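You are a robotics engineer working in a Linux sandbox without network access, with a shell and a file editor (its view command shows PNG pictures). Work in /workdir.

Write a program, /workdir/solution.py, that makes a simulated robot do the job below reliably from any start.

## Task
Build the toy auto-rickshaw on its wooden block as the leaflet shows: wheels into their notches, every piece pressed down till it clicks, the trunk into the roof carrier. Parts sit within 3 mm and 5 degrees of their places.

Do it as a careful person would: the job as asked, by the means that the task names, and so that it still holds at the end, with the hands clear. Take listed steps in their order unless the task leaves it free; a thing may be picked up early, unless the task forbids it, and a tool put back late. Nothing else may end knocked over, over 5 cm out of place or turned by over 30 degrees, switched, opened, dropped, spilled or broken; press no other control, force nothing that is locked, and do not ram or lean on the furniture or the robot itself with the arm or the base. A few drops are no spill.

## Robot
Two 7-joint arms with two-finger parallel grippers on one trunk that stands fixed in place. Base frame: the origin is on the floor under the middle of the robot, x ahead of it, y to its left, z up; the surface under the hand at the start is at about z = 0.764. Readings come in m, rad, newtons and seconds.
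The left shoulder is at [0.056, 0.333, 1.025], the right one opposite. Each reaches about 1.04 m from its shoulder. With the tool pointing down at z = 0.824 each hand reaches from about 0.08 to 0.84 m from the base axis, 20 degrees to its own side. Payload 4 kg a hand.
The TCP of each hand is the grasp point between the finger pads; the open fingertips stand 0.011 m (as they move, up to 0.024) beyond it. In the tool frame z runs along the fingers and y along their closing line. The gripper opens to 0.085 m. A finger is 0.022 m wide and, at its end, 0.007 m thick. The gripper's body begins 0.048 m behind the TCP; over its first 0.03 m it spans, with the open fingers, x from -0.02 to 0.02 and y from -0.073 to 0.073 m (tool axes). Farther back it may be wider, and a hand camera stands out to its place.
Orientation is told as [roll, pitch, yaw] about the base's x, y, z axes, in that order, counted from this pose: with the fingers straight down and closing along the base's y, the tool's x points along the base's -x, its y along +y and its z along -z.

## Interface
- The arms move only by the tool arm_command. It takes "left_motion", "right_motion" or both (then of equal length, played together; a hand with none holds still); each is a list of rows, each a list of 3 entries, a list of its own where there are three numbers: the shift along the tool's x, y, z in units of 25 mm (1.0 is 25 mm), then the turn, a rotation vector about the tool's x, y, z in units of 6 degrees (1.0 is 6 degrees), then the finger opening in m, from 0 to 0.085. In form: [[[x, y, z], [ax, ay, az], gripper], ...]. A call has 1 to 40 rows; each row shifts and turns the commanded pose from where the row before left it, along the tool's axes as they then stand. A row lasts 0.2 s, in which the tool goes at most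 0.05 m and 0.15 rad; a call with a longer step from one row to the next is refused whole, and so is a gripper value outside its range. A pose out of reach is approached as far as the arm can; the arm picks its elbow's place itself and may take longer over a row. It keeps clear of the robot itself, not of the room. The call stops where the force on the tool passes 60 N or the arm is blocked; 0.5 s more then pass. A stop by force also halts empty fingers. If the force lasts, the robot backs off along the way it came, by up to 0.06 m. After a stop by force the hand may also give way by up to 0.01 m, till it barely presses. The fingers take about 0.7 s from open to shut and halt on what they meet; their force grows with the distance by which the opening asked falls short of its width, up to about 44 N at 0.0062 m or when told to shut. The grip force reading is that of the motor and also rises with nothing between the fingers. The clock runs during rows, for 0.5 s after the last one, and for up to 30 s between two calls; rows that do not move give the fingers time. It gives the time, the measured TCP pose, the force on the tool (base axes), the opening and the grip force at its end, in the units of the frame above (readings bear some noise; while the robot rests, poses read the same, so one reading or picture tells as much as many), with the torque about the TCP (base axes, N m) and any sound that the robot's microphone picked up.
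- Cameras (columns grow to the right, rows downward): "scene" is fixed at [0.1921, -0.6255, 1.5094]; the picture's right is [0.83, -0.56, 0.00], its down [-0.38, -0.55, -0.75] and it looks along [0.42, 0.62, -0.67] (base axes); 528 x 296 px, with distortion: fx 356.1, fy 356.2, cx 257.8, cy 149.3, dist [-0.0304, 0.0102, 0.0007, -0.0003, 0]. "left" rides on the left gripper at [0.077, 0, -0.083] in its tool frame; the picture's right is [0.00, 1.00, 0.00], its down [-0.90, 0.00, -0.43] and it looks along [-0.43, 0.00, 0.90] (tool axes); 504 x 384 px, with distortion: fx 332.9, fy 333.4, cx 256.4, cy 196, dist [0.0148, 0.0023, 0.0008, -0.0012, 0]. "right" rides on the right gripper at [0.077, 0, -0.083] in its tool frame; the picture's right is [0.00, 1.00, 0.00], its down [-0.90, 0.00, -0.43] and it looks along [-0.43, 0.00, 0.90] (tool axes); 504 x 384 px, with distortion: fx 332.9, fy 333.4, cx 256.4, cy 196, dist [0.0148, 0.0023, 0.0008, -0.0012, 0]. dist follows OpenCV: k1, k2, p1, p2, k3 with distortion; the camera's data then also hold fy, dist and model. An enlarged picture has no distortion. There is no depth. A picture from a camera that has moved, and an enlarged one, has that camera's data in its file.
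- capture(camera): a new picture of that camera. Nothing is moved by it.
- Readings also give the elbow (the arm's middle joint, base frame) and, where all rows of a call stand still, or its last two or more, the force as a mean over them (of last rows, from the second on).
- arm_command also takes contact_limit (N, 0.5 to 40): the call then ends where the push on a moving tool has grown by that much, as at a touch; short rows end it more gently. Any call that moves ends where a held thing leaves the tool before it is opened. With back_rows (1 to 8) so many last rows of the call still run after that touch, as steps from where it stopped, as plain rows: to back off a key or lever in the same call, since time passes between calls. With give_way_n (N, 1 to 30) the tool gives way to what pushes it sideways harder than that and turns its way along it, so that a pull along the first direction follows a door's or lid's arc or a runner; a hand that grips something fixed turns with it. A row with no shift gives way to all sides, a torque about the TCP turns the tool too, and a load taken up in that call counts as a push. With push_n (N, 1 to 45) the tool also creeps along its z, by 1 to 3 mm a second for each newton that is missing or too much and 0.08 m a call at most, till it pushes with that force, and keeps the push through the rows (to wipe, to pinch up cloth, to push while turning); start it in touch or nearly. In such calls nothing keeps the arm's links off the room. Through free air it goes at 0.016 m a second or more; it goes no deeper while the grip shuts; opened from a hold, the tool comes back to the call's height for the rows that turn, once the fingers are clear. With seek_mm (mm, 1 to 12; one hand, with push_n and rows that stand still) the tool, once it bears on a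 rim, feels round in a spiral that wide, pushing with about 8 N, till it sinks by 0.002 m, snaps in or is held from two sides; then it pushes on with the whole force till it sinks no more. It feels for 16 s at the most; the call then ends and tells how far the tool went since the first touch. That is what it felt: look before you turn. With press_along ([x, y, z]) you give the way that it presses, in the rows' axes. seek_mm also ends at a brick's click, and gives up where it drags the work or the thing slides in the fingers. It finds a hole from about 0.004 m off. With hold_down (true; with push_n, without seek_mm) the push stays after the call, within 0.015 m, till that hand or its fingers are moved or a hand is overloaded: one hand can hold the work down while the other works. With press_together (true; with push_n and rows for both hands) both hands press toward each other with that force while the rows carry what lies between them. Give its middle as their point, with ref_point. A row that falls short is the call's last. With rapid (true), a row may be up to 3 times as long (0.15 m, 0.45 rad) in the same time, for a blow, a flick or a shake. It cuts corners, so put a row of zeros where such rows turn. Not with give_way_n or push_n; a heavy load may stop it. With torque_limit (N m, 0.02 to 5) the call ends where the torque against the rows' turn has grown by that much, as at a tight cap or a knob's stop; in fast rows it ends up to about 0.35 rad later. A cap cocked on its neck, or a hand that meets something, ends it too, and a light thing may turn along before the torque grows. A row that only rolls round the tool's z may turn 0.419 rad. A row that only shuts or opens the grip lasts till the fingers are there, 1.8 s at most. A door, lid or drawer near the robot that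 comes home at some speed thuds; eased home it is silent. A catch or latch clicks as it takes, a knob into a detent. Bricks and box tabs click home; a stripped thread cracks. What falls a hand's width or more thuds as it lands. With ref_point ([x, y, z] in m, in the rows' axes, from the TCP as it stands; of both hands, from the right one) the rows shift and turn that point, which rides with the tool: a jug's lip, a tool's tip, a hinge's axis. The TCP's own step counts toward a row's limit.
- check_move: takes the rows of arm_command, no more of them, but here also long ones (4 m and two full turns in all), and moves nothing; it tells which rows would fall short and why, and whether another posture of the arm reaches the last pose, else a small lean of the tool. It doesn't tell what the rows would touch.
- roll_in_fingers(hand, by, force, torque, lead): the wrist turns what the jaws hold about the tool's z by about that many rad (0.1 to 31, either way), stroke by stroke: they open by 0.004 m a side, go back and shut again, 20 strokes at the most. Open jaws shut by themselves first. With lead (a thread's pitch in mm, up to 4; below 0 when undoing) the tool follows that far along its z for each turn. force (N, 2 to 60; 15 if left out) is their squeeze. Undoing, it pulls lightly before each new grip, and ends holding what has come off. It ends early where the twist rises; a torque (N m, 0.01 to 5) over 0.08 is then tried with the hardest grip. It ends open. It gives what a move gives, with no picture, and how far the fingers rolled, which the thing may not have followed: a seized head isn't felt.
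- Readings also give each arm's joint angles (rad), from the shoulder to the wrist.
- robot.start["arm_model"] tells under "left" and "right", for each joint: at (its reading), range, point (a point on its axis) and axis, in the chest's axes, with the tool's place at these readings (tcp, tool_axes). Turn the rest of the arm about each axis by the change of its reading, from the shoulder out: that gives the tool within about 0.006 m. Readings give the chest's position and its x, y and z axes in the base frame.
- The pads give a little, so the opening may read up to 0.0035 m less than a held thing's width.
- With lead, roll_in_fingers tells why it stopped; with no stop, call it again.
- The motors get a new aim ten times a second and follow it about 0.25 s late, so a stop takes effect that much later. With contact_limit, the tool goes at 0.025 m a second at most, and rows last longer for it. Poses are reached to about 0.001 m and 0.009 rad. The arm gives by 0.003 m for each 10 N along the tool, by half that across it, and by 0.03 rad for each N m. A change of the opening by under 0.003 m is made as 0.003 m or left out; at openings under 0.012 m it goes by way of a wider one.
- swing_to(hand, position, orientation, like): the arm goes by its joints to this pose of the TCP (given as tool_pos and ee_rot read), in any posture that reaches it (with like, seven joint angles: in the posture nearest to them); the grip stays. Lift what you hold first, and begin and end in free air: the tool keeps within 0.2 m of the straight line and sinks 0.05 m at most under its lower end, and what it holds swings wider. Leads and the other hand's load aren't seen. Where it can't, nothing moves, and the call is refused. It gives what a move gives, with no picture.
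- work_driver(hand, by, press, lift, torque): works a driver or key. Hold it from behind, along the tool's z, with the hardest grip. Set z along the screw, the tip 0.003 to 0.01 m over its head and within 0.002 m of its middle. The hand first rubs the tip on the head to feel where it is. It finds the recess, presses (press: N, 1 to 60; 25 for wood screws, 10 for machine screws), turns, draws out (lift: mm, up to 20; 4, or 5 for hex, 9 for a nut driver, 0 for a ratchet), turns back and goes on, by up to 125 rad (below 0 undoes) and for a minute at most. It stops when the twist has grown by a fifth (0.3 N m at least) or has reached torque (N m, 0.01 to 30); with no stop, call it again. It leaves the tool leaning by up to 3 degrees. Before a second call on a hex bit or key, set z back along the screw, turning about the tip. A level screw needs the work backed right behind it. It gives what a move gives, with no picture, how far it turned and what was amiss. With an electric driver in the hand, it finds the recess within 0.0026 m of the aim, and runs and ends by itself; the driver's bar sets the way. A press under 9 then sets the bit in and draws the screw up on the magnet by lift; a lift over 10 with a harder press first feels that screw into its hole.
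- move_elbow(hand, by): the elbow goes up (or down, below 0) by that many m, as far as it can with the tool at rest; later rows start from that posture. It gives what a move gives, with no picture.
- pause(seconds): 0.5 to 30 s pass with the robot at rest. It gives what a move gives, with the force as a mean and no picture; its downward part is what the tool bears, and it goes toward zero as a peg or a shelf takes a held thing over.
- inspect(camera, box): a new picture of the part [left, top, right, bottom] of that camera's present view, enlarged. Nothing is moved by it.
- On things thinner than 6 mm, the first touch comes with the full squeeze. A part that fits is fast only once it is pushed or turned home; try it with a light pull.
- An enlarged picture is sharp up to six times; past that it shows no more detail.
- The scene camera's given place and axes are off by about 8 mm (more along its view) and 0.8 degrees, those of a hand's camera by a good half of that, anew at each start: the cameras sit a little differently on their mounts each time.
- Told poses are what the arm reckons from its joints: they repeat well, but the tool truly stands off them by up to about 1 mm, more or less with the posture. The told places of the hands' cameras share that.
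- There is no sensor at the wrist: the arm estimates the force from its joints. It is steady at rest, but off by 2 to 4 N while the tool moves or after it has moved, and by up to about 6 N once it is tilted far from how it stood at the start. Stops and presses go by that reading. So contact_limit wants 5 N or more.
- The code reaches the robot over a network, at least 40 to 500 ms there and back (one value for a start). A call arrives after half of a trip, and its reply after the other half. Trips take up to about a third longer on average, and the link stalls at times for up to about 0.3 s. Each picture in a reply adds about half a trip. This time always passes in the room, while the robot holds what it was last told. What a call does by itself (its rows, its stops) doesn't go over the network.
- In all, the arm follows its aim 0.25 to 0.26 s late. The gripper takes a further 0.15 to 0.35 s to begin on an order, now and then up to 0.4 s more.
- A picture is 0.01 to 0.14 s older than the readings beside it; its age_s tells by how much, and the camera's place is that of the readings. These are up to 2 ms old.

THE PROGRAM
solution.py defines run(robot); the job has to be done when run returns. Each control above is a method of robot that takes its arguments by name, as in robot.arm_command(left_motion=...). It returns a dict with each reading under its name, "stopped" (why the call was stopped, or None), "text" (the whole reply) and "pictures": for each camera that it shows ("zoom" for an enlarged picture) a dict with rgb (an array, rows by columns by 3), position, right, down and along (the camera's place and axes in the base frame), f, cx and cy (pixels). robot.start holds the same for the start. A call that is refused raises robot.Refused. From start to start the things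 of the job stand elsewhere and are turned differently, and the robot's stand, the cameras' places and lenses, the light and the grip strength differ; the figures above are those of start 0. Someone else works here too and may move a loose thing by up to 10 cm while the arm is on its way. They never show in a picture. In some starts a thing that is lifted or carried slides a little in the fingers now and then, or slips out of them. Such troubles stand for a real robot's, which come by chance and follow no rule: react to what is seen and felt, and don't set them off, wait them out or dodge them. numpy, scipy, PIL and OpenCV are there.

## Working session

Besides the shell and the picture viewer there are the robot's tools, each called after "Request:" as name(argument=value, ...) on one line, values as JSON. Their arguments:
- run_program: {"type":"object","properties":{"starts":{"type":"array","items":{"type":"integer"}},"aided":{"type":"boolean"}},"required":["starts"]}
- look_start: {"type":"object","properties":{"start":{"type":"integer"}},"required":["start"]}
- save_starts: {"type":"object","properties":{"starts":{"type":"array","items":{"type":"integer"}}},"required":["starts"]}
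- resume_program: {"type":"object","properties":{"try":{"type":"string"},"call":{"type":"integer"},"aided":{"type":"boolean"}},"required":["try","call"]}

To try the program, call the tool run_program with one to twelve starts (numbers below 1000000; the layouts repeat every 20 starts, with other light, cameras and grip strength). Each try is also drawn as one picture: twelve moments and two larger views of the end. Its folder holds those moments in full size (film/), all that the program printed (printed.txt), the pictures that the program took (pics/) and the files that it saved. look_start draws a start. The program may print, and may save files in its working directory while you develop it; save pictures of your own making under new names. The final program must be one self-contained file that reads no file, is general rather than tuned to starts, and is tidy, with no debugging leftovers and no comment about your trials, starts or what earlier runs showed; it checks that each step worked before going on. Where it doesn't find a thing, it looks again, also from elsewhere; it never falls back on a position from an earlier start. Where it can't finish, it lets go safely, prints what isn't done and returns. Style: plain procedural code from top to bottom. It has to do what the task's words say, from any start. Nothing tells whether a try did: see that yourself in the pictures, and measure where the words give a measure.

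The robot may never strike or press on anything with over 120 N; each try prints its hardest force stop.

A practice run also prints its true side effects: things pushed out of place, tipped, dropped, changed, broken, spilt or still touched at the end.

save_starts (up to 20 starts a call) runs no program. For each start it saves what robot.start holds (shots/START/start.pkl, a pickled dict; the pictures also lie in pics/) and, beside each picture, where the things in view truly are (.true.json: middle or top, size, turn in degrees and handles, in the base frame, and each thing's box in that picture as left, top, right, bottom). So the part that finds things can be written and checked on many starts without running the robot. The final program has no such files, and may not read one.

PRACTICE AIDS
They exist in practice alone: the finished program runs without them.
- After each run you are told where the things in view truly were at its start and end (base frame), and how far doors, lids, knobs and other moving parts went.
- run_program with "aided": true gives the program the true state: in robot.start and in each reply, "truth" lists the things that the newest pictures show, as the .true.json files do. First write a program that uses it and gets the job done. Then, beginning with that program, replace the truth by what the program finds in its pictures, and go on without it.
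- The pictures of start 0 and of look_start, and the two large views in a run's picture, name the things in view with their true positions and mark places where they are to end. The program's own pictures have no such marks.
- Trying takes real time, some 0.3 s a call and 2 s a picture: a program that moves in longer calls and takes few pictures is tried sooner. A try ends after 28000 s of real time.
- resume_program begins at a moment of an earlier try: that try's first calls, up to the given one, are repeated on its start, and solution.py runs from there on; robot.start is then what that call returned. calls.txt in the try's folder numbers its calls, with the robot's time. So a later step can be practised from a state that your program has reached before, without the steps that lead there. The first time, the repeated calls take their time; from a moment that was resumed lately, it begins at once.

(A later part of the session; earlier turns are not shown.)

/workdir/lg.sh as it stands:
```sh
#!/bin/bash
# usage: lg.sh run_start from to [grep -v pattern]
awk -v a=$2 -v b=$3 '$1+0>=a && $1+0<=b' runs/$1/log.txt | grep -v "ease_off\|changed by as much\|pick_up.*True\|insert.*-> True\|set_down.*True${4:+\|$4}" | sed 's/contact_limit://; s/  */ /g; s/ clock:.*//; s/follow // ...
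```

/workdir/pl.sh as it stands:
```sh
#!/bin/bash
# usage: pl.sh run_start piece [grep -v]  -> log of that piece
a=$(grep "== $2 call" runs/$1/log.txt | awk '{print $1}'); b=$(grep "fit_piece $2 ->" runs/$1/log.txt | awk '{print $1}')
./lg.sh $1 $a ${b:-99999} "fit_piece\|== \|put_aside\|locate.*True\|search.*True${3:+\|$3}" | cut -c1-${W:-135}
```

View /workdir/pics/t.png

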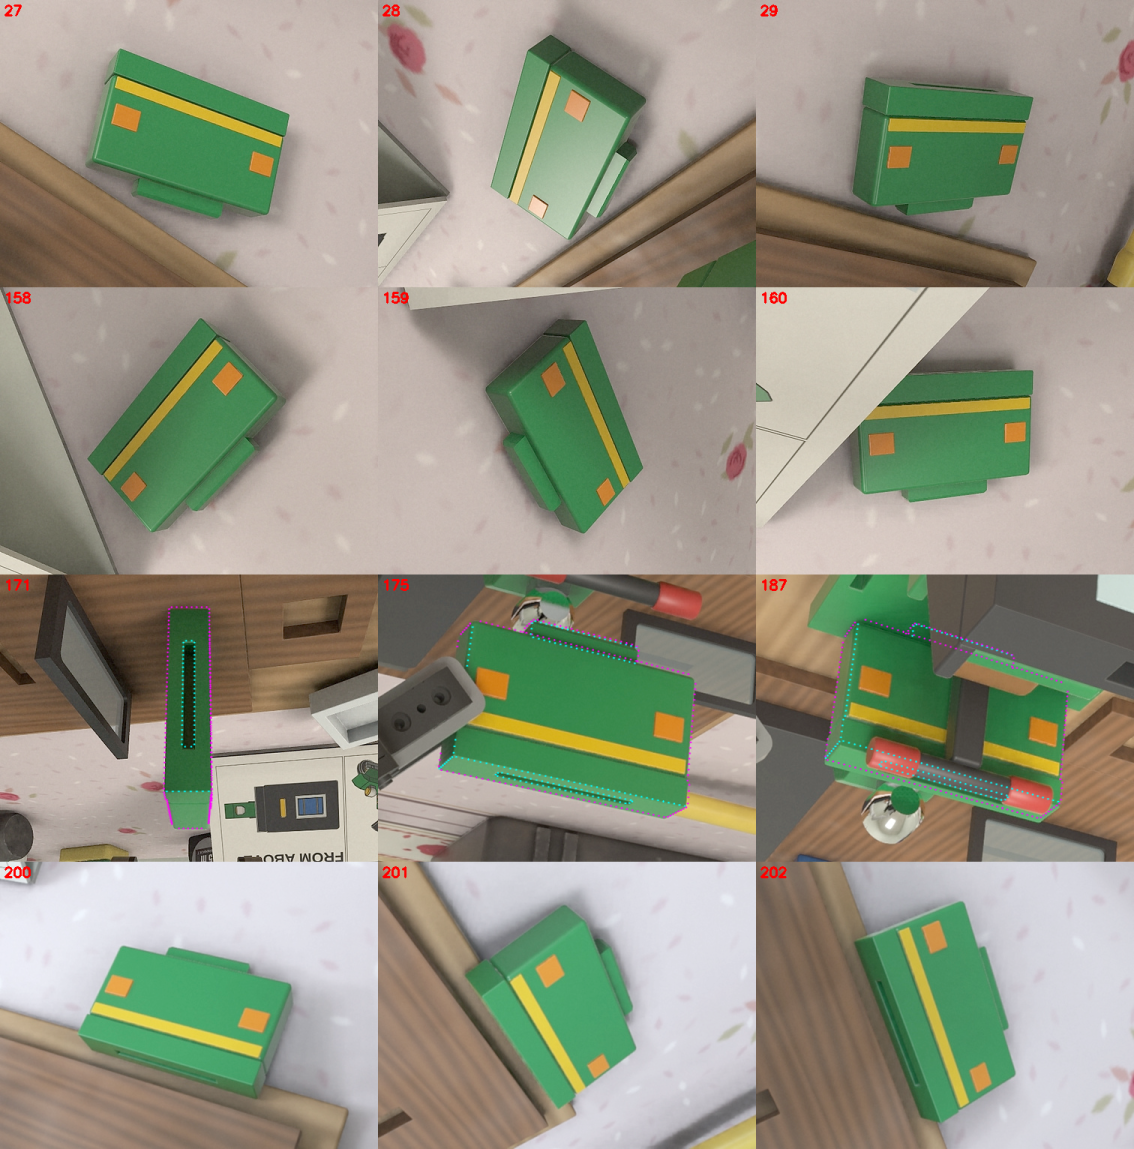

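```bash
cd /workdir
for s in 121 124 128; do echo "## $s"; W=120 ./pl.sh 020_start$s "driver seat" "push_down" | head -19 | tail -n +2; done; echo; W=120 ./pl.sh 020_start123 "right door" push_down | head -30
```

```text
## 121
 381 track v87 0.76 (0.1 0.4 -0.2|0.2 0 0)
 391 check_grip v90 v91 0.63 (-0.5 0.2 -0.3|-0.1 0 0) | l88 0.00(1.0 -0.9 0) r89 0.84(-0.2 -0.1 0.4)
 399 lower {5} at [-197.2 -19.6 -22.8] F [-0.5 0.4 1.7] w30.8 
 402 PLAN driver seat <-190.1 -19.2 -13.0|89.9 -90.0 0> r w34 come46 go46 tilt 45>45 tip(-0 0 12) 0s
 413 track v92 0.79 (0 -0.5 -1.1|0 0.1 0)
 427 check_grip v95 v96 0.63 (-2.4 0.1 -2.8|0 -7.0 -0.1) | r93 0.70(-1.3 0.3 0) l94 0.76(0.8 -0.5 0.9)
 433 check_grip v99 v100 0.62 (11.0 0 -2.1|0.1 -24.1 0) | r97 0.15(-0.2 0.1 0) l98 0.75(0.9 -0.6 0.8)
 433 insert driver seat -> False
 442 lower {6} at [-298.1 -75.2 -29.8] F [1.4 -0.6 0.1] w33.9 
 464 study driver seat v101.. True 0.813 <-304.1 -75.6 -18.2|-0.1 1.1 178.8>
 464 PLAN driver seat <-304.1 -75.6 -18.2|-0.1 1.1 178.8> l w34 come46 go46 tilt 1>0 tip(0 0 3) 0s
 473 track v104 0.73 (0.1 0.1 0|0.1 0.1 0.4)
 487 check_grip v107 v108 0.76 (0.8 -0.1 -0.1|0.1 -0.1 0.1) | l105 0.88(1.5 -1.2 0) r106 0.85(0 0.5 0.8)
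 492 check_grip v111 v112 0.70 (0.2 -0.1 0.3|0 0 0) | l109 0.65(0 0.5 0) r110 0.85(-0.1 0.2 0.6)
 499 lower {10} at [-0.5 0.2 1.7] F [-1.9 -0.7 3.5] w33.9 
 507 ! heard: snap
 515 PLAN passenger seat <-374.8 65.1 -24.9|0 0 -0.1> l w11 come23 go23 tilt 0>0 tip(-18 0 35) 1s
## 124
 338 track v83 0.76 (2.4 2.9 0|0.1 0.3 -0.6)
 349 check_grip v86 v87 0.74 (-0.3 0.2 -0.1|0 0.9 0.1) | r84 0.68(0.4 0.8 0) l85 0.80(0.1 0.7 1.8)
 354 check_grip v90 v91 0.71 (3.4 0 -0.4|0 -10.1 0) | r88 0.55(1.0 0.4 0) l89 0.79(-0.1 0.7 1.4)
 360 lower {10} at [-0.9 -0.8 4.9] F [-3.7 -1.6 0.1] w34.0 
 371 check_grip v94 v95 0.74 (4.8 0 -7.3|0 -7.4 0) | r92 0.45(0 0.1 0) l93 0.78(-0.2 0.7 1.4)
 374 check_grip v98 v99 0.73 (-2.2 0 6.6|0 2.6 -0.1) | r96 0.50(-0.5 0 0) l97 0.79(0 0.6 1.6)
 380 lower {10} at [0.6 -0.7 3.2] F [-1.2 -1.2 -0.1] w34.0 
 391 check_grip v102 v103 0.69 (1.7 0 -4.6|0 -1.6 0) | r100 0.47(0.3 0 0) l101 0.78(-0.2 0.8 1.4)
 396 inspect_piece v106 v107 0.61 (-0.1 0 3.6|-0.4 16.9 1.2) | r104 0.75(-0.5 -0.2 0) l105 0.79(-0.1 0.9 1.7)
 413 study driver seat v108.. True 0.699 <5.8 -0.5 15.5|0 21.8 2.0>
 413 PLAN driver seat <5.8 -0.5 15.5|0 21.8 2.0> r w34 come46 go46 tilt 22>0 tip(0 0 3) 0s
 422 track v111 0.80 (0 0.4 0|0.1 -0.3 -0.2)
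 436 check_grip v114 v115 0.70 (-0.1 0.3 -1.3|0.2 -0.2 -0.1) | r112 0.77(-0.5 -0.4 0) l113 0.79(0.1 1.1 1.8)
 442 check_grip v118 v119 0.64 (0 0.3 0.1|0 -0.1 0) | r116 0.56(0.1 -0.1 0) l117 0.79(0.1 1.2 1.7)
 448 lower {10} at [-0.2 -0.2 1.4] F [-3.1 -2.1 5.5] w34.0 
 453 ! heard: snap
 459 PLAN passenger seat <-441.0 20.3 -28.6|-0.1 41.3 171.1> l w67 come79 go79 tilt 26>15 tip(-16 0 28) 1s
## 128
 439 track v96 0.70 (0 0.3 0.2|0.4 0.1 0)
 451 check_grip v99 v100 0.69 (-0.8 -0.3 0|-0.1 2.2 0.1) | l97 0.00(0 0 0) r98 0.76(0.5 1.4 2.4)
 458 lower {5} at [-131.7 166.4 -29.9] F [-2.7 -0.1 4.8] w34.0 
 463 PLAN driver seat <-124.3 166.7 -21.0|10.1 90.0 0> r w34 come46 go46 tilt 45>45 tip(0 0 12) 0s
 477 track v101 0.44 (0 1.4 -0.6|0.2 -0.1 0)
 490 check_grip v104 v105 0.75 (1.6 0.1 -0.6|0.2 -2.6 0.1) | r102 0.61(-0.1 1.3 0) l103 0.71(1.0 -1.4 0.2)
 496 check_grip v108 v109 0.56 (-4.2 0 -1.6|0.1 9.7 0) | r106 0.48(-0.7 -1.2 0) l107 0.71(1.1 -0.2 0.5)
 502 lower {10} at [0 0.1 3.8] F [-3.2 -3.3 -1.3] w34.0 
 516 check_grip v112 v113 0.38 (10.2 -0.1 6.3|-0.1 -2.8 0) | r110 0.00(0.2 0 0) l111 0.72(0.5 0.6 0.2)
 516 check_grip v112 v113 0.34 (-0.1 -0.1 0.3|0 0 0)
 520 check_grip v116 v117 0.39 (-3.1 0.1 5.2|0.1 7.2 0) | r114 0.17(6.9 8.2 0) l115 0.50(0.3 -4.4 -5.3)
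 520 check_grip v116 v117 0.28 (0 0 0.8|-0.1 -0.4 0)
 520 insert driver seat -> False
 528 lower {6} at [-302.6 -74.5 -29.6] F [-4.0 -3.8 -2.1] w34.0 
 553 study driver seat v118.. True 0.754 <-298.4 -74.4 -17.5|0.1 0.3 2.3>
 553 PLAN driver seat <-298.4 -74.4 -17.5|0.1 0.3 2.3> l w34 come46 go46 tilt 0>0 tip(0 0 3) 0s
 563 track v121 0.76 (-0.3 0 0|0.1 -0.3 0)
 576 check_grip v124 v125 0.68 (0.1 0.2 -1.5|0 -0.1 0) | l122 0.76(-6.2 -7.2 0) r123 0.78(0.3 1.0 2.5)

1048 PLAN right door <-355.3 130.4 -24.9|0 0 0.3> l w5 come17 go17 tilt 0>0 tip(-0 0 57) 0s
1061 track v201 0.63 (1.5 -2.0 0|0 0 -0.1)
1075 check_grip v204 v205 0.51 (-1.0 0.1 0|0.2 0.9 0.2) | l202 0.62(0 -0.5 0) r203 0.64(-0.1 -0.2 0.2)
1084 check_grip v208 v209 0.37 (-0.4 0.3 0.1|0.2 -0.2 0.1) | l206 0.52(0.2 -0.2 0) r207 0.61(-0.1 0.1 0.3)
1084 check_grip v208 v209 0.40 (-14.6 0.9 -29.4|0.8 0.2 -0.1)
1095 lower {10} at [-0.1 -0.2 -2.3] F [-0.5 -0.4 0.6] w6.1 
1095 check_grip v212 v213 0.34 (12.7 0.6 3.3|0.1 0.1 0.4) | l210 0.58(0.2 -0.2 0) r211 0.62(-0.3 0 0.4)
1095 check_grip v212 v213 0.31 (0.1 -0.4 -0.3|-0.1 -0.4 0.1)
1102 check_grip v216 v217 0.35 (13.9 -0.5 3.8|-0.5 -1.0 -0.1) | l214 0.61(-0.1 -0.1 0) r215 0.61(-0.4 0.1 0.4)
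1102 check_grip v216 v217 0.31 (113.7 -0.8 -1.5|-0.2 -41.9 0.9)
1102 insert right door -> False
1117 lower {6} at [-347.4 -11.2 -55.7] F [-0.2 1.3 0.8] w6.1 
1138 study right door v218.. True 0.624 <-408.1 -57.8 20.5|100.6 89.8 100.3>
1138 PLAN right door <-408.1 -57.8 20.5|100.6 89.8 100.3> l w5 come17 go17 tilt 45>45 tip(12 0 70) 0s
1150 track v221 0.64 (-0.1 -2.4 -8.7|-1.5 0.1 -0.2)
1162 check_grip v224 v225 0.58 (0.7 0.1 3.2|-0.1 -1.6 -0.9) | l222 0.22(0.1 0.2 0) r223 0.65(-0.3 -0.3 0.4)
1171 check_grip v228 v229 0.45 (-0.1 -0.3 -0.2|-0.2 0.9 0.4) | l226 0.31(0.4 0 0) r227 0.61(-0.5 -0.2 0.5)
1179 lower {10} at [-0.5 0.2 0] F [-3.7 1.5 2.5] w6.1 
1191 check_grip v232 v233 0.44 (21.1 0.1 -12.4|0.3 -14.2 0) | l230 0.35(1.5 0.4 0) r231 0.63(-0.4 -0.2 0.5)
1195 check_grip v236 v237 0.38 (6.8 0.1 -5.6|0.2 -4.2 0.1) | l234 0.34(0.1 0.1 0) r235 0.62(-0.6 -0.5 0.5)
1195 check_grip v236 v237 0.36 (0.2 0.1 -34.5|0.1 3.8 0)
1195 insert right door -> False
1209 lower {6} at [-339.0 -12.1 -47.5] F [-3.0 1.0 0] w6.1 
1228 study right door v238.. True 0.769 <-329.8 -59.4 18.4|-92.8 90.0 87.8>
1228 PLAN right door <-329.8 -59.4 18.4|-92.8 90.0 87.8> l w5 come17 go17 tilt 45>45 tip(12 0 70) 0s
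1235 track v241 0.61 (0.1 -1.2 -0.2|-0.9 -0.2 -0.1)
1249 check_grip v244 v245 0.65 (3.6 -0.2 1.0|-0.2 -1.1 0) | l242 0.22(-0.4 -0.4 0) r243 0.66(-0.2 0 0.5)
1258 check_grip v248 v249 0.53 (-0.3 -0.1 -0.2|0.1 1.2 0.3) | l246 0.31(0.1 0.1 0) r247 0.62(-0.4 0 0.5)
1265 lower {10} at [0.4 -0.8 1.5] F [-2.9 -1.6 -1.7] w6.1 
1268 PLAN left door <-355.5 170.0 -25.0|-0.1 0 0.6> l w5 come17 go17 tilt 0>0 tip(-0 0 57) 0s
```

```bash
cd /workdir && wc -l src/*.py && cat build.sh && ls | head -80 && cat src/i_find.py
```

```text
    17 src/0_head.py
   254 src/a_geo.py
   242 src/b_models.py
   114 src/c_edge.py
   200 src/d_arm.py
    77 src/e_cam.py
    60 src/f_colour.py
    58 src/f_world.py
    96 src/g_scan.py
    66 src/h_cal.py
   126 src/i_find.py
   189 src/j_survey.py
   288 src/k_grasp.py
   121 src/l_sight.py
   276 src/l_work.py
    26 src/m_run.py
  2210 total
#!/bin/bash
# usage: build.sh [extra files] -> solution.py
cd /workdir; python - "$@" <<'PY'
import glob,sys
open('solution.py','w').write('\n\n\n'.join(open(f).read().strip('\n') for f in sorted(glob.glob('src/*.py'))+sys.argv[1:])+'\n')
PY
a.txt
b.txt
base0.py
base1.py
build.sh
bundle.pkl
bundle.py
cache
cal13.pkl
calib0.py
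fitm.py
h.py
lg.sh
mont.py
o0.txt
o1
o1.txt
o2
ortho.py
params.json
pics
pl.sh
pm.py
rect.py
res.sh
runs
shots
show.py
solution.py
src
src_016
src_019
src_020
st.py
start0
stitch.py
sv.py
t1.py
t10.py
t11.py
t12.py
t13.py
t14.py
t15.py
t16.py
t17.py
t18.py
t19.py
t2.py
t20.py
t21.py
t3.py
t4.py
t5.py
t6.py
t7.py
t8.py
t9.py
tab.py
tab.txt
x_collect.py
x_dev.py
x_exp.py
x_res.py
x_study.py
# ---------------------------------------------------------------- finding the pieces

def judge(job, name, T, views):
    """How well the views bear out the piece at this pose, from 0 to about 1, by its edges and colours."""
    shape, blockers = job["shapes"][name], known_things(job, [name])
    total = weight = 0.0
    for view in views:
        share, count = edge_agreement(shape, T, view, blockers)
        if not count:
            continue
        eye = carry(inverse(T), view["T"][:3, 3])
        probes, paints, signs = colour_probes(shape, eye, visible_edges(shape, eye), 80)
        seen = in_sight(view, carry(T, probes), blockers)
        if min((seen & (signs > 0)).sum(), (seen & (signs < 0)).sum()) < 8:
            continue
        evidence = colour_evidence(job, view, project(view, carry(T, probes))[0], paints)
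        contrast = (evidence[seen & (signs > 0)].mean() - evidence[seen & (signs < 0)].mean()) / 2
        total += seen.mean() * (0.6 * share + 0.4 * contrast)
        weight += seen.mean()
    return total / max(weight, 0.6)


def ground_height(job, points):
    """The height of table or board under the points."""
    shape, T = job["shapes"]["board"], job["poses"]["board"]
    local = carry(inverse(T), points)
    height = np.full(len(points), TABLE_TOP * MM)
    for corners in shape["outlines"]:
        over = ((local[:, :2] > corners.min(0)[:2]) & (local[:, :2] < corners.max(0)[:2])).all(1)
        height[over] = np.maximum(height[over], corners[:, 2].max())
    return height + T[2, 3]


def hover_height(job, name, T):
    """How far the piece at this pose floats over the ground; below 0 it sinks into it."""
    points = carry(T, job["shapes"][name]["probes"])
    return (points[:, 2] - ground_height(job, points)).min()


def colour_spots(job, name, views):
    """Places where the views show about as much of the piece's colours as it has, the likeliest first."""
    shape, board = job["shapes"][name], job["poses"]["board"]
    pitch, half = 4 * MM, 160
    paints, counts = np.unique(shape["skin"]["colour"], return_counts=True)
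    paints, counts = paints[counts > 0.03 * counts.sum()], counts[counts > 0.03 * counts.sum()]
    expected = counts * shape["skin"]["area"] / 4 / pitch ** 2
    steps = np.arange(-int(shape["reach"] / pitch) - 5, int(shape["reach"] / pitch) + 6) * pitch
    radius = np.hypot(steps, steps[:, None]) / (shape["reach"] + pitch)
    disc, ring = (radius < 1) * (1 - 0.5 * radius ** 2), (radius >= 1) & (radius < radius[0].min())
    centre = carry(board, np.array([0, 45, TABLE_TOP + 25]) * MM)
    total, weight = 0, 0.3
    for view in views:
        above = from_above(view, centre, pitch, half)
        cover = cv2.filter2D(above["valid"].astype(np.float32), -1, disc / disc.sum()) ** 4
        above["valid"] &= sample(ground_of(job, view, [name]), above["pixels"]) < 2
        maps = np.clip(2 * colour_maps(job, view, above, paints), 0, 1)
        found = np.array([cv2.filter2D(m, -1, disc) for m in maps]) / expected[:, None, None]
        merit = np.average(np.tanh(1.5 * found), 0, counts ** 0.3) - 1.5 * cv2.filter2D(maps.max(0), -1, ring / ring.sum())
        total, weight = total + cover * merit, weight + cover
    local = carry(inverse(board), above["ground"])[..., :2]
    merit = total / weight - 2 * np.linalg.norm(local - np.clip(local, *job["shapes"]["board"]["bounds"][:, :2]), axis=2)
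    peaks = (merit >= cv2.dilate(merit, np.ones((11, 11)))) & (merit > 0.1)
    return above["ground"][peaks][np.argsort(-merit[peaks])]


def views_of(job, name, centre, views):
    """The three views that show most of the room that the piece would take up at the centre."""
    points = centre + sphere_points(40) * job["shapes"][name]["reach"] * [0.8, 0.8, 0.1] + EZ * 0.01
    shares = np.array([in_sight(view, points, known_things(job, [name])).mean() for view in views])
    return [views[k] for k in np.argsort(-shares)[:3] if shares[k] > max(0.3, shares.max() - 0.25)]


@functools.cache
def all_turns(name):
    """Orientations some 15 degrees apart; of those that look alike only one is kept."""
    tips = rotation([turn_between(down, -EZ) for down in np.r_[sphere_points(150), np.eye(3), -np.eye(3)]])
    turns = (about(EZ, np.arange(0, 360, 15))[:, None] @ tips).reshape(-1, 3, 3)
    likeness = np.einsum("nij,tji->nt", turns, np.array(KIT[name]["twins"])[:, :3, :3])
    return turns[likeness[:, 0] > likeness.max(1) - 0.02]


def alike(name, A, B):
    """The angle between two poses of a piece, apart from turns that leave it the same."""
    return min(angle_between(A @ twin, B) for twin in KIT[name]["twins"])


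def scan_together(job, name, centre, views, turns, pitch, reach):
    """For each turn, the pose on which the views agree and its merit; the ground settles what they leave open."""
    shape = job["shapes"][name]
    resting = ground_height(job, centre[None]) - ((shape["hull"] - shape["middle"]) @ turns[:, 2].T).min(0)
    scans = [scan(job, KIT[name]["model"], view, centre, turns, pitch, reach) for view in views]
    middles = np.array([poses[:, :3, 3] + turns @ shape["middle"] for poses, _ in scans])
    sights = unit(middles - np.array([view["T"][:3, 3] for view in views])[:, None])
    across = np.eye(3) - sights[..., :, None] * sights[..., None, :]
    pull = (across @ middles[..., None]).sum(0) + 0.02 * resting[:, None, None] * EZ[:, None]
    middle = np.linalg.solve(across.sum(0) + np.diag([0, 0, 0.02]), pull)[..., 0]
    discord = np.linalg.norm(across @ (middle - middles)[..., None], axis=(2, 3)).mean(0)
    poses = scans[0][0]
    poses[:, :3, 3] = middle - turns @ shape["middle"]
    return poses, np.mean([merit for _, merit in scans], 0) - 0.02 * discord / pitch


SMALL_TURNS = rotation(np.radians(3.5) * np.array([step for step in itertools.product(range(-3, 4), repeat=3)
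                                                    if np.linalg.norm(step) < 3.1]))


def fit_anywise(job, name, centre, views, tries=6):
    """The likeliest pose of the piece near the centre, in any orientation, and its score."""
    shape, blockers = job["shapes"][name], known_things(job, [name])
    pitch = np.clip(shape["reach"] / 16, 1.2 * MM, 5 * MM)
    turns = all_turns(name)
    poses, merit = scan_together(job, name, centre, views, turns, pitch, 7 if len(turns) > 500 else 18)
    tried, results = [], []
    for T in poses[np.argsort(-merit)[:200]]:
        if len(tried) == tries or any(alike(name, T, U) < 20 for U in tried):
            continue
        tried.append(T)
        near, merit = scan_together(job, name, carry(T, shape["middle"]), views, SMALL_TURNS @ T[:3, :3], pitch / 2, 6)
        T = refine_pose(shape, near[merit.argmax()], views, blockers, (3, 2.5, 2, 1.5, 1, 1, 1, 1),
                        np.diag([0, 0, 0.3 / MM ** 2, 0, 0, 0]))
        height = hover_height(job, name, T)
        gap = clearance(shape, T, known_things(job, [name, "board", "leaflet"]), 0.05)
        sinking = 9 if distance_between(T, job["poses"]["board"] @ KIT[name]["pocket"]) < 0.006 else 2.5
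        unlikely = max(0, min(height, gap) / MM - 3) + 2 * max(0, -height / MM - sinking) + 5 * max(0, -gap / MM - 2)
        results.append((judge(job, name, T, views) + 0.015 * T[2, 2] - 0.01 * unlikely, T))
    return max(results, key=lambda result: result[0])
```

```bash
cd /workdir && cat src/j_survey.py src/l_sight.py
```

```text
# ---------------------------------------------------------------- looking the table over

def slanted(azimuth, tilt):
    """The direction that points down, leaning by the tilt toward the azimuth (degrees)."""
    return about(EZ, azimuth) @ about(EY, -tilt) @ -EZ


def levelled(T):
    return rigid(about(EZ, np.degrees(np.arctan2(T[1, 0] - T[0, 1], T[0, 0] + T[1, 1]))), T[:3, 3])


def stiffness_of(shift, lift, tilt, spin):
    """Ties a fit to its start, by how far it may be off: sideways and in height (mm), in tilt and spin (degrees)."""
    return np.diag(1 / np.r_[np.array([shift, shift, lift]) * MM, np.radians([tilt, tilt, spin])] ** 2) * 8


def find_frame(job):
    """Looks for the frame from one place after another."""
    for x, y in ((0.55, 0), (0.55, -0.25), (0.55, 0.25), (0.72, 0), (0.4, 0), (0.55, -0.45), (0.55, 0.45)):
        hand, centre = "left" if y > 0 else "right", np.array([x, y, job["table"] + 0.033])
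        if go_to_viewpoint(job, hand, centre, -EZ, 0.44):
            view = take_picture(job, hand)
            poses, merit = scan(job, frame_model, view, centre, about(EZ, np.arange(0, 360, 3)), 3 * MM, 55)
            if merit.max() > 0.22:
                job["poses"]["frame"] = job["poses"]["board"] = poses[merit.argmax()]
                return True
    return False


def survey(job, hand):
    """Pictures from above of this hand's half of the board and of the table round it."""
    board, views = job["poses"]["board"], []
    side = np.sign(board[1, 0]) * SIDE[hand]
    for x, y in ((120, -30), (120, 190), (360, 190), (360, -30)):
        target = carry(board, np.array([side * x, y, TABLE_TOP]) * MM)
        outward = np.degrees(np.arctan2(*(target - shoulder(hand))[1::-1]))
        if any(go_to_viewpoint(job, hand, target, slanted(outward, tilt), 0.40) for tilt in (0, 15, 30)):
            views.append(take_picture(job, hand))
    return views


def frame_pictures(job, hand):
    """Close pictures of the frame from five sides."""
    frame, views = job["poses"]["frame"], []
    outward = np.degrees(np.arctan2(*(frame[:3, 3] - shoulder(hand))[1::-1]))
    for azimuth, tilt in ((0, 0), (75, 35), (0, 42), (-75, 35), (180, 18)):
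        if go_to_viewpoint(job, hand, frame[:3, 3], slanted(outward + azimuth, tilt), 0.27):
            views.append(take_picture(job, hand, carry(frame, job["shapes"]["frame"]["hull"]), 0.02))
    return views


def leaflet_picture(job, hand):
    board = job["poses"]["board"]
    target, behind = carry(board, np.array([0, 300, 30]) * MM), np.degrees(np.arctan2(board[1, 1], board[0, 1]))
    reached = any(go_to_viewpoint(job, hand, target, slanted(behind - 30 * SIDE[hand], tilt), 0.5) for tilt in (35, 45, 25))
    return [take_picture(job, hand)] if reached else []


def find_leaflet(job, views):
    """Finds the leaflet that stands behind the board, so that the hands keep off it.

    Its plane is the one on which the views show the same print; its edges then tell where it stands in that plane."""
    shape, board = job["shapes"]["leaflet"], job["poses"]["board"]
    sheet = np.array([(x, y, 0) for x in range(-180, 181, 9) for y in range(20, 250, 9)]) * MM
    planes = [board @ offset(0, y, TABLE_TOP) @ rigid(about(EZ, yaw) @ about(EX, 60))
              for y in range(210, 380, 2) for yaw in range(-15, 16)]
    points = np.array([carry(T, sheet) for T in planes])
    prints = []
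    for view in views:
        grey = view["image"][..., 0]
        detail = np.tanh(8 * (cv2.GaussianBlur(grey, (0, 0), 1.5) - cv2.GaussianBlur(grey, (0, 0), 6))) * view["free"]
        prints.append(sample(np.pad(detail[1:-1, 1:-1], 1), project(view, points)[0]))
    plane = planes[(np.sum(prints, 0) ** 2 - np.sum(np.square(prints), 0)).sum(1).argmax()]
    T = max((plane @ offset(x, 0, 0) for x in range(-160, 161, 4)), key=lambda T: judge(job, "leaflet", T, views))
    T = refine_pose(shape, T, views, (), (4, 3, 3, 2), stiffness_of(5, 1, 0.3, 1))
    if judge(job, "leaflet", T, views) > 0.15:
        job["poses"]["leaflet"] = T


def get_bearings(job):
    """Finds the frame, calibrates the cameras on it and surveys the table; tells whether that worked."""
    park(job, "left")
    if not find_frame(job):
        return False
    job["poses"].update({name: job["poses"]["board"] @ entry["pocket"] for name, entry in KIT.items()})
    close, wide, ahead = [], [], []
    for hand in ("right", "left"):
        close += frame_pictures(job, hand)
        ahead += leaflet_picture(job, hand)
        wide += survey(job, hand)
        match_told_poses(job[hand])
    for view in close + wide + ahead:
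        place_view(job[view["hand"]], view)
    if not calibrate(job, close, wide + ahead):
        return False
    frame = job["poses"]["frame"] = levelled(job["poses"]["frame"])
    board = refine_pose(job["shapes"]["board"], frame, wide, known_things(job, ["board"]), (6, 5, 4, 3, 2, 2),
                        stiffness_of(0.5, 0.05, 0.01, 2))
    job["poses"]["board"], job["table"] = levelled(board), board[2, 3] + TABLE_TOP * MM
    job["poses"].update({name: job["poses"]["board"] @ entry["pocket"] for name, entry in KIT.items()})
    for hand in HANDS:
        learn_cast(job, hand, [view for view in close if view["hand"] == hand])
        learn_backdrop(job, hand, [view for view in wide if view["hand"] == hand])
    find_leaflet(job, ahead)
    job["survey"] = wide + ahead
    for name in KIT:
        T = refine_pose(job["shapes"][name], job["poses"][name], wide, known_things(job, [name]), (3, 2, 1.5, 1),
                        stiffness_of(2, 0.3, 0.2, 1))
        if judge(job, name, T, wide) > 0.33:
            job["poses"][name] = T
        else:
            del job["poses"][name]
    return True


def nearer_hands(place):
    return sorted(HANDS, key=lambda hand: np.linalg.norm(place - shoulder(hand)))


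def close_pictures(job, hand, name, centre, count=3):
    """Enlarged pictures of the room round the centre, from sides that lie well apart and have a free view."""
    radius, things = job["shapes"][name]["reach"] + 0.012, known_things(job, [name])
    points = centre + sphere_points(40) * radius * [0.5, 0.5, 0.1]
    distance = 0.2 + radius
    sights = np.array([-EZ] + [slanted(azimuth, tilt) for azimuth in range(0, 360, 30) for tilt in (25, 45)])
    merit = []
    for sight in sights:
        strain = viewpoints(job, hand, centre, sight, distance)[2]
        eye = rigid(rotation(turn_between(EZ, sight)), centre - sight * distance)
        free = in_sight(dict(job[hand]["lens"], T=eye), points, things).mean()
        merit.append(2 * free - 0.3 * strain.min() if len(strain) else -np.inf)
    merit, views, apart = np.array(merit), [], np.full(len(sights), 1.0)
    while len(views) < count and merit.max() > 0.6:
        k = (merit + apart).argmax()
        merit[k] = -np.inf
        if go_to_viewpoint(job, hand, centre, sights[k], distance):
            views.append(take_picture(job, hand, centre + sphere_points(40) * radius, 0))
            apart = np.minimum(apart, np.linalg.norm(sights - sights[k], axis=1))
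    return views


def study(job, name, centre):
    """Looks closely at a place where the piece may lie; if it does, notes its pose."""
    for hand in nearer_hands(centre):
        set_opening(job, hand, WIDEST)
        views = close_pictures(job, hand, name, centre)
        if len(views) > 1:
            score, T = fit_anywise(job, name, centre, views, 10)
            if score > 0.38:
                job["poses"][name] = T
            return score > 0.38
    return False


def locate(job, name, views):
    """Searches the wide views for the piece and checks the likeliest places from close by."""
    job["poses"].pop(name, None)
    guesses = []
    for centre in colour_spots(job, name, views)[:4]:
        if showing := views_of(job, name, centre, views):
            guesses.append(fit_anywise(job, name, centre, showing, 4))
            if guesses[-1][0] > 0.55:
                break
    guesses.sort(key=lambda guess: -guess[0])
    return any(study(job, name, carry(T, job["shapes"][name]["middle"])) for score, T in guesses[:3] if score > 0.25)


def look_around(job, centre):
    """Wide pictures from three sides of the place where a piece was last seen."""
    hand, views = nearer_hands(centre)[0], []
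    target = np.r_[centre[:2], job["table"]]
    outward = np.degrees(np.arctan2(*(target - shoulder(hand))[1::-1]))
    set_opening(job, hand, WIDEST)
    for azimuth, tilt in ((-60, 25), (0, 12), (60, 25), (0, 35)):
        if len(views) < 3 and go_to_viewpoint(job, hand, target, slanted(outward + azimuth, tilt), 0.36):
            views.append(take_picture(job, hand))
    return views


def search(job, name):
    """Finds a piece whose place is not known: where it was last seen, then round there, then all over the table."""
    last = job["last_seen"].get(name)
    if last is not None and (study(job, name, last) or locate(job, name, look_around(job, last))):
        return True
    views = []
    for hand in HANDS:
        set_opening(job, hand, WIDEST)
        views += survey(job, hand) + leaflet_picture(job, hand)
    return locate(job, name, views)
# ---------------------------------------------------------------- following the work by sight

def step_grid(first, second, axis, reach, pitch=1.2 * MM, count=10):
    """Small steps along two directions and about an axis, as rows of shift and turn."""
    k = np.array(list(itertools.product(range(-count, count + 1), repeat=3)))
    return np.c_[k[:, :2] @ np.array([first, second]) * pitch, k[:, 2:] * axis * min(1.25 * pitch / reach, 35 * pitch)]


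def likeliest_step(job, name, T, views, steps, pivot, pitch):
    """The pose, of those that the steps about the pivot lead to, whose edges and colours the views bear out best."""
    shape, blockers = job["shapes"][name], known_things(job, [name])
    turns = rotation(steps[:, 3:]).swapaxes(1, 2)
    merit = -0.002 * np.linalg.norm(steps * np.repeat([1, shape["reach"]], 3), axis=1) / pitch

    def pixels_of(view, points):
        return project(view, (carry(T, points) - pivot) @ turns + (pivot + steps[:, None, :3]))[0]

    for view in views:
        edges = edges_in_view(shape, T, view, blockers, 140)
        if len(edges["p"]) < 10:
            continue
        scale = min(1, project(view, pivot)[1] / view["f"] / (0.6 * pitch))
        image, valid = (cv2.resize(view[key], None, None, scale, scale, cv2.INTER_AREA) for key in ("image", "free"))
        maps = edge_maps(dict(image=image, valid=valid))
        pixels = pixels_of(view, edges["p"])
        dx, dy = (pixels_of(view, edges["p"] + edges["along"] * MM) - pixels).T
        x, y = np.clip(np.round((pixels + 0.5) * scale - 0.5), 0, np.array(maps.shape[:0:-1]) - 1).astype(int).T
        layers = np.round(np.arctan2(dx, -dy) / np.pi * EDGE_BINS).astype(int) % EDGE_BINS
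        merit += np.average(maps[layers, y, x], 0, np.where(edges["soft"], 0.15, 1.0))
        eye = carry(inverse(T), view["T"][:3, 3])
        probes, paints, signs = colour_probes(shape, eye, visible_edges(shape, eye), 50)
        seen = in_sight(view, carry(T, probes), blockers)
        if seen.any():
            pixels = pixels_of(view, probes[seen])
            merit += 0.5 * (colour_evidence(job, view, pixels, paints[seen]) * sample(view["free"], pixels)) @ signs[seen] / len(signs)
    return nudged(T, steps[merit.argmax()], pivot)


def follow(job, name, T, views, freedom, pivot, stiffness, pitch=1.2 * MM, count=10):
    """Fits a thing that may have slid along two directions and turned about an axis; gives the score and the pose."""
    shape, blockers = job["shapes"][name], known_things(job, [name])
    steps = step_grid(*freedom, shape["reach"], pitch, count)
    results = []
    for start, handicap in ((T, 0), (likeliest_step(job, name, T, views, steps, pivot, pitch), 0.01)):
        U = refine_pose(shape, start, views, blockers, (2.5 * pitch / MM, 2, 1.5, 1, 1, 0.7), stiffness)
        results.append((judge(job, name, U, views) - handicap, U))
    return max(results, key=lambda result: result[0])


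def borne_out(score, expected, found):
    """Whether a fit is to be trusted; a lower score will do where the thing is found just where it was expected."""
    return score > (0.22 if distance_between(expected, found) < 0.0025 else 0.4)


def picture_of(job, hand, name, T):
    return take_picture(job, hand, carry(T, job["shapes"][name]["hull"]), 0.016)


def track(job, hand, name):
    """Corrects the pose of a resting piece by a picture from close by; tells whether the piece is still there."""
    T = job["poses"][name]
    score, found = follow(job, name, T, [picture_of(job, hand, name, T)], np.eye(3), carry(T, job["shapes"][name]["middle"]),
                          stiffness_of(3, 0.2, 1, 5))
    if borne_out(score, T, found):
        job["poses"][name] = found
    else:
        forget(job, name, T)
    return name in job["poses"]


def see_vehicle(job, hand, view, freedom, stiffness):
    """The vehicle's pose as the view shows it past the piece in the working hand, or None."""
    T = job["poses"]["frame"]
    view = dict(view, blockers=view["blockers"] + [(dict(shape, shrink=-2 * MM), U) for shape, U in hand_things(job, hand)[2:]])
    view["free"] = cv2.erode(1 - silhouette(view, view["blockers"]), np.ones((5, 5)))
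    score, found = follow(job, "vehicle", T, [view], freedom, T[:3, 3], stiffness, count=7)
    return found if score > 0.13 else None


def both_views(job, hand, name, T):
    """Pictures of a piece near the pose T from the working hand and from the other, which watches from its lookout.

    The vehicle is set to where the working hand's camera finds it, and the other camera is shifted to agree with that.
    So the small errors of both arms drop out."""
    frame = job["poses"]["frame"]
    own, other = (picture_of(job, camera, "vehicle", frame) for camera in (hand, OTHER[hand]))
    views = [picture_of(job, hand, name, T)]
    found = see_vehicle(job, hand, own, np.eye(3), stiffness_of(2, 0.02, 0.01, 0.3))
    if found is not None:
        shift_board(job, levelled(shifted(found, EZ * (frame[2, 3] - found[2, 3]))))
    found = see_vehicle(job, hand, other, other["T"][:3, :3].T * [[1], [1], [0]], stiffness_of(0.7, 0.7, 0.01, 0.02))
    if found is not None:
        view = picture_of(job, OTHER[hand], name, T)
        views.append(dict(view, T=job["poses"]["frame"] @ inverse(found) @ view["T"]))
    return views


def check_grip(job, hand):
    """Sees how the piece sits in the fingers, where it may have slid and turned; tells whether it could be made out."""
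    arm, name = job[hand], job[hand]["holds"]
    views = both_views(job, hand, name, arm["tool"] @ arm["grip"])
    T, R = arm["tool"] @ arm["grip"], np.kron(np.eye(2), arm["tool"][:3, :3])
    stiffness = R @ np.diag(8 / np.r_[np.full(3, MM), np.radians([0.7, 1.5, 0.7])] ** 2) @ R.T
    fits = []
    for pitch, count in ((1.2 * MM, 10), (3 * MM, 12)):
        if not fits or fits[0][0] < 0.4:
            fits.append(follow(job, name, T, views, arm["tool"][:3, [0, 2, 1]].T, arm["tool"][:3, 3], stiffness, pitch, count))
    score, found = max(fits, key=lambda fit: fit[0])
    if borne_out(score, T, found):
        arm["grip"] = inverse(arm["tool"]) @ found
    return borne_out(score, T, found)


def inspect_piece(job, hand, name):
    """Corrects the pose of a piece that was let go in the vehicle; tells whether it could be made out there."""
    views = both_views(job, hand, name, job["poses"][name])
    T = job["poses"][name]
    score, found = follow(job, name, T, views, T[:3, [0, 2, 1]].T, T[:3, 3], stiffness_of(2, 3, 3, 3), count=7)
    if score > 0.3:
        job["poses"][name] = found
    return score > 0.3
```

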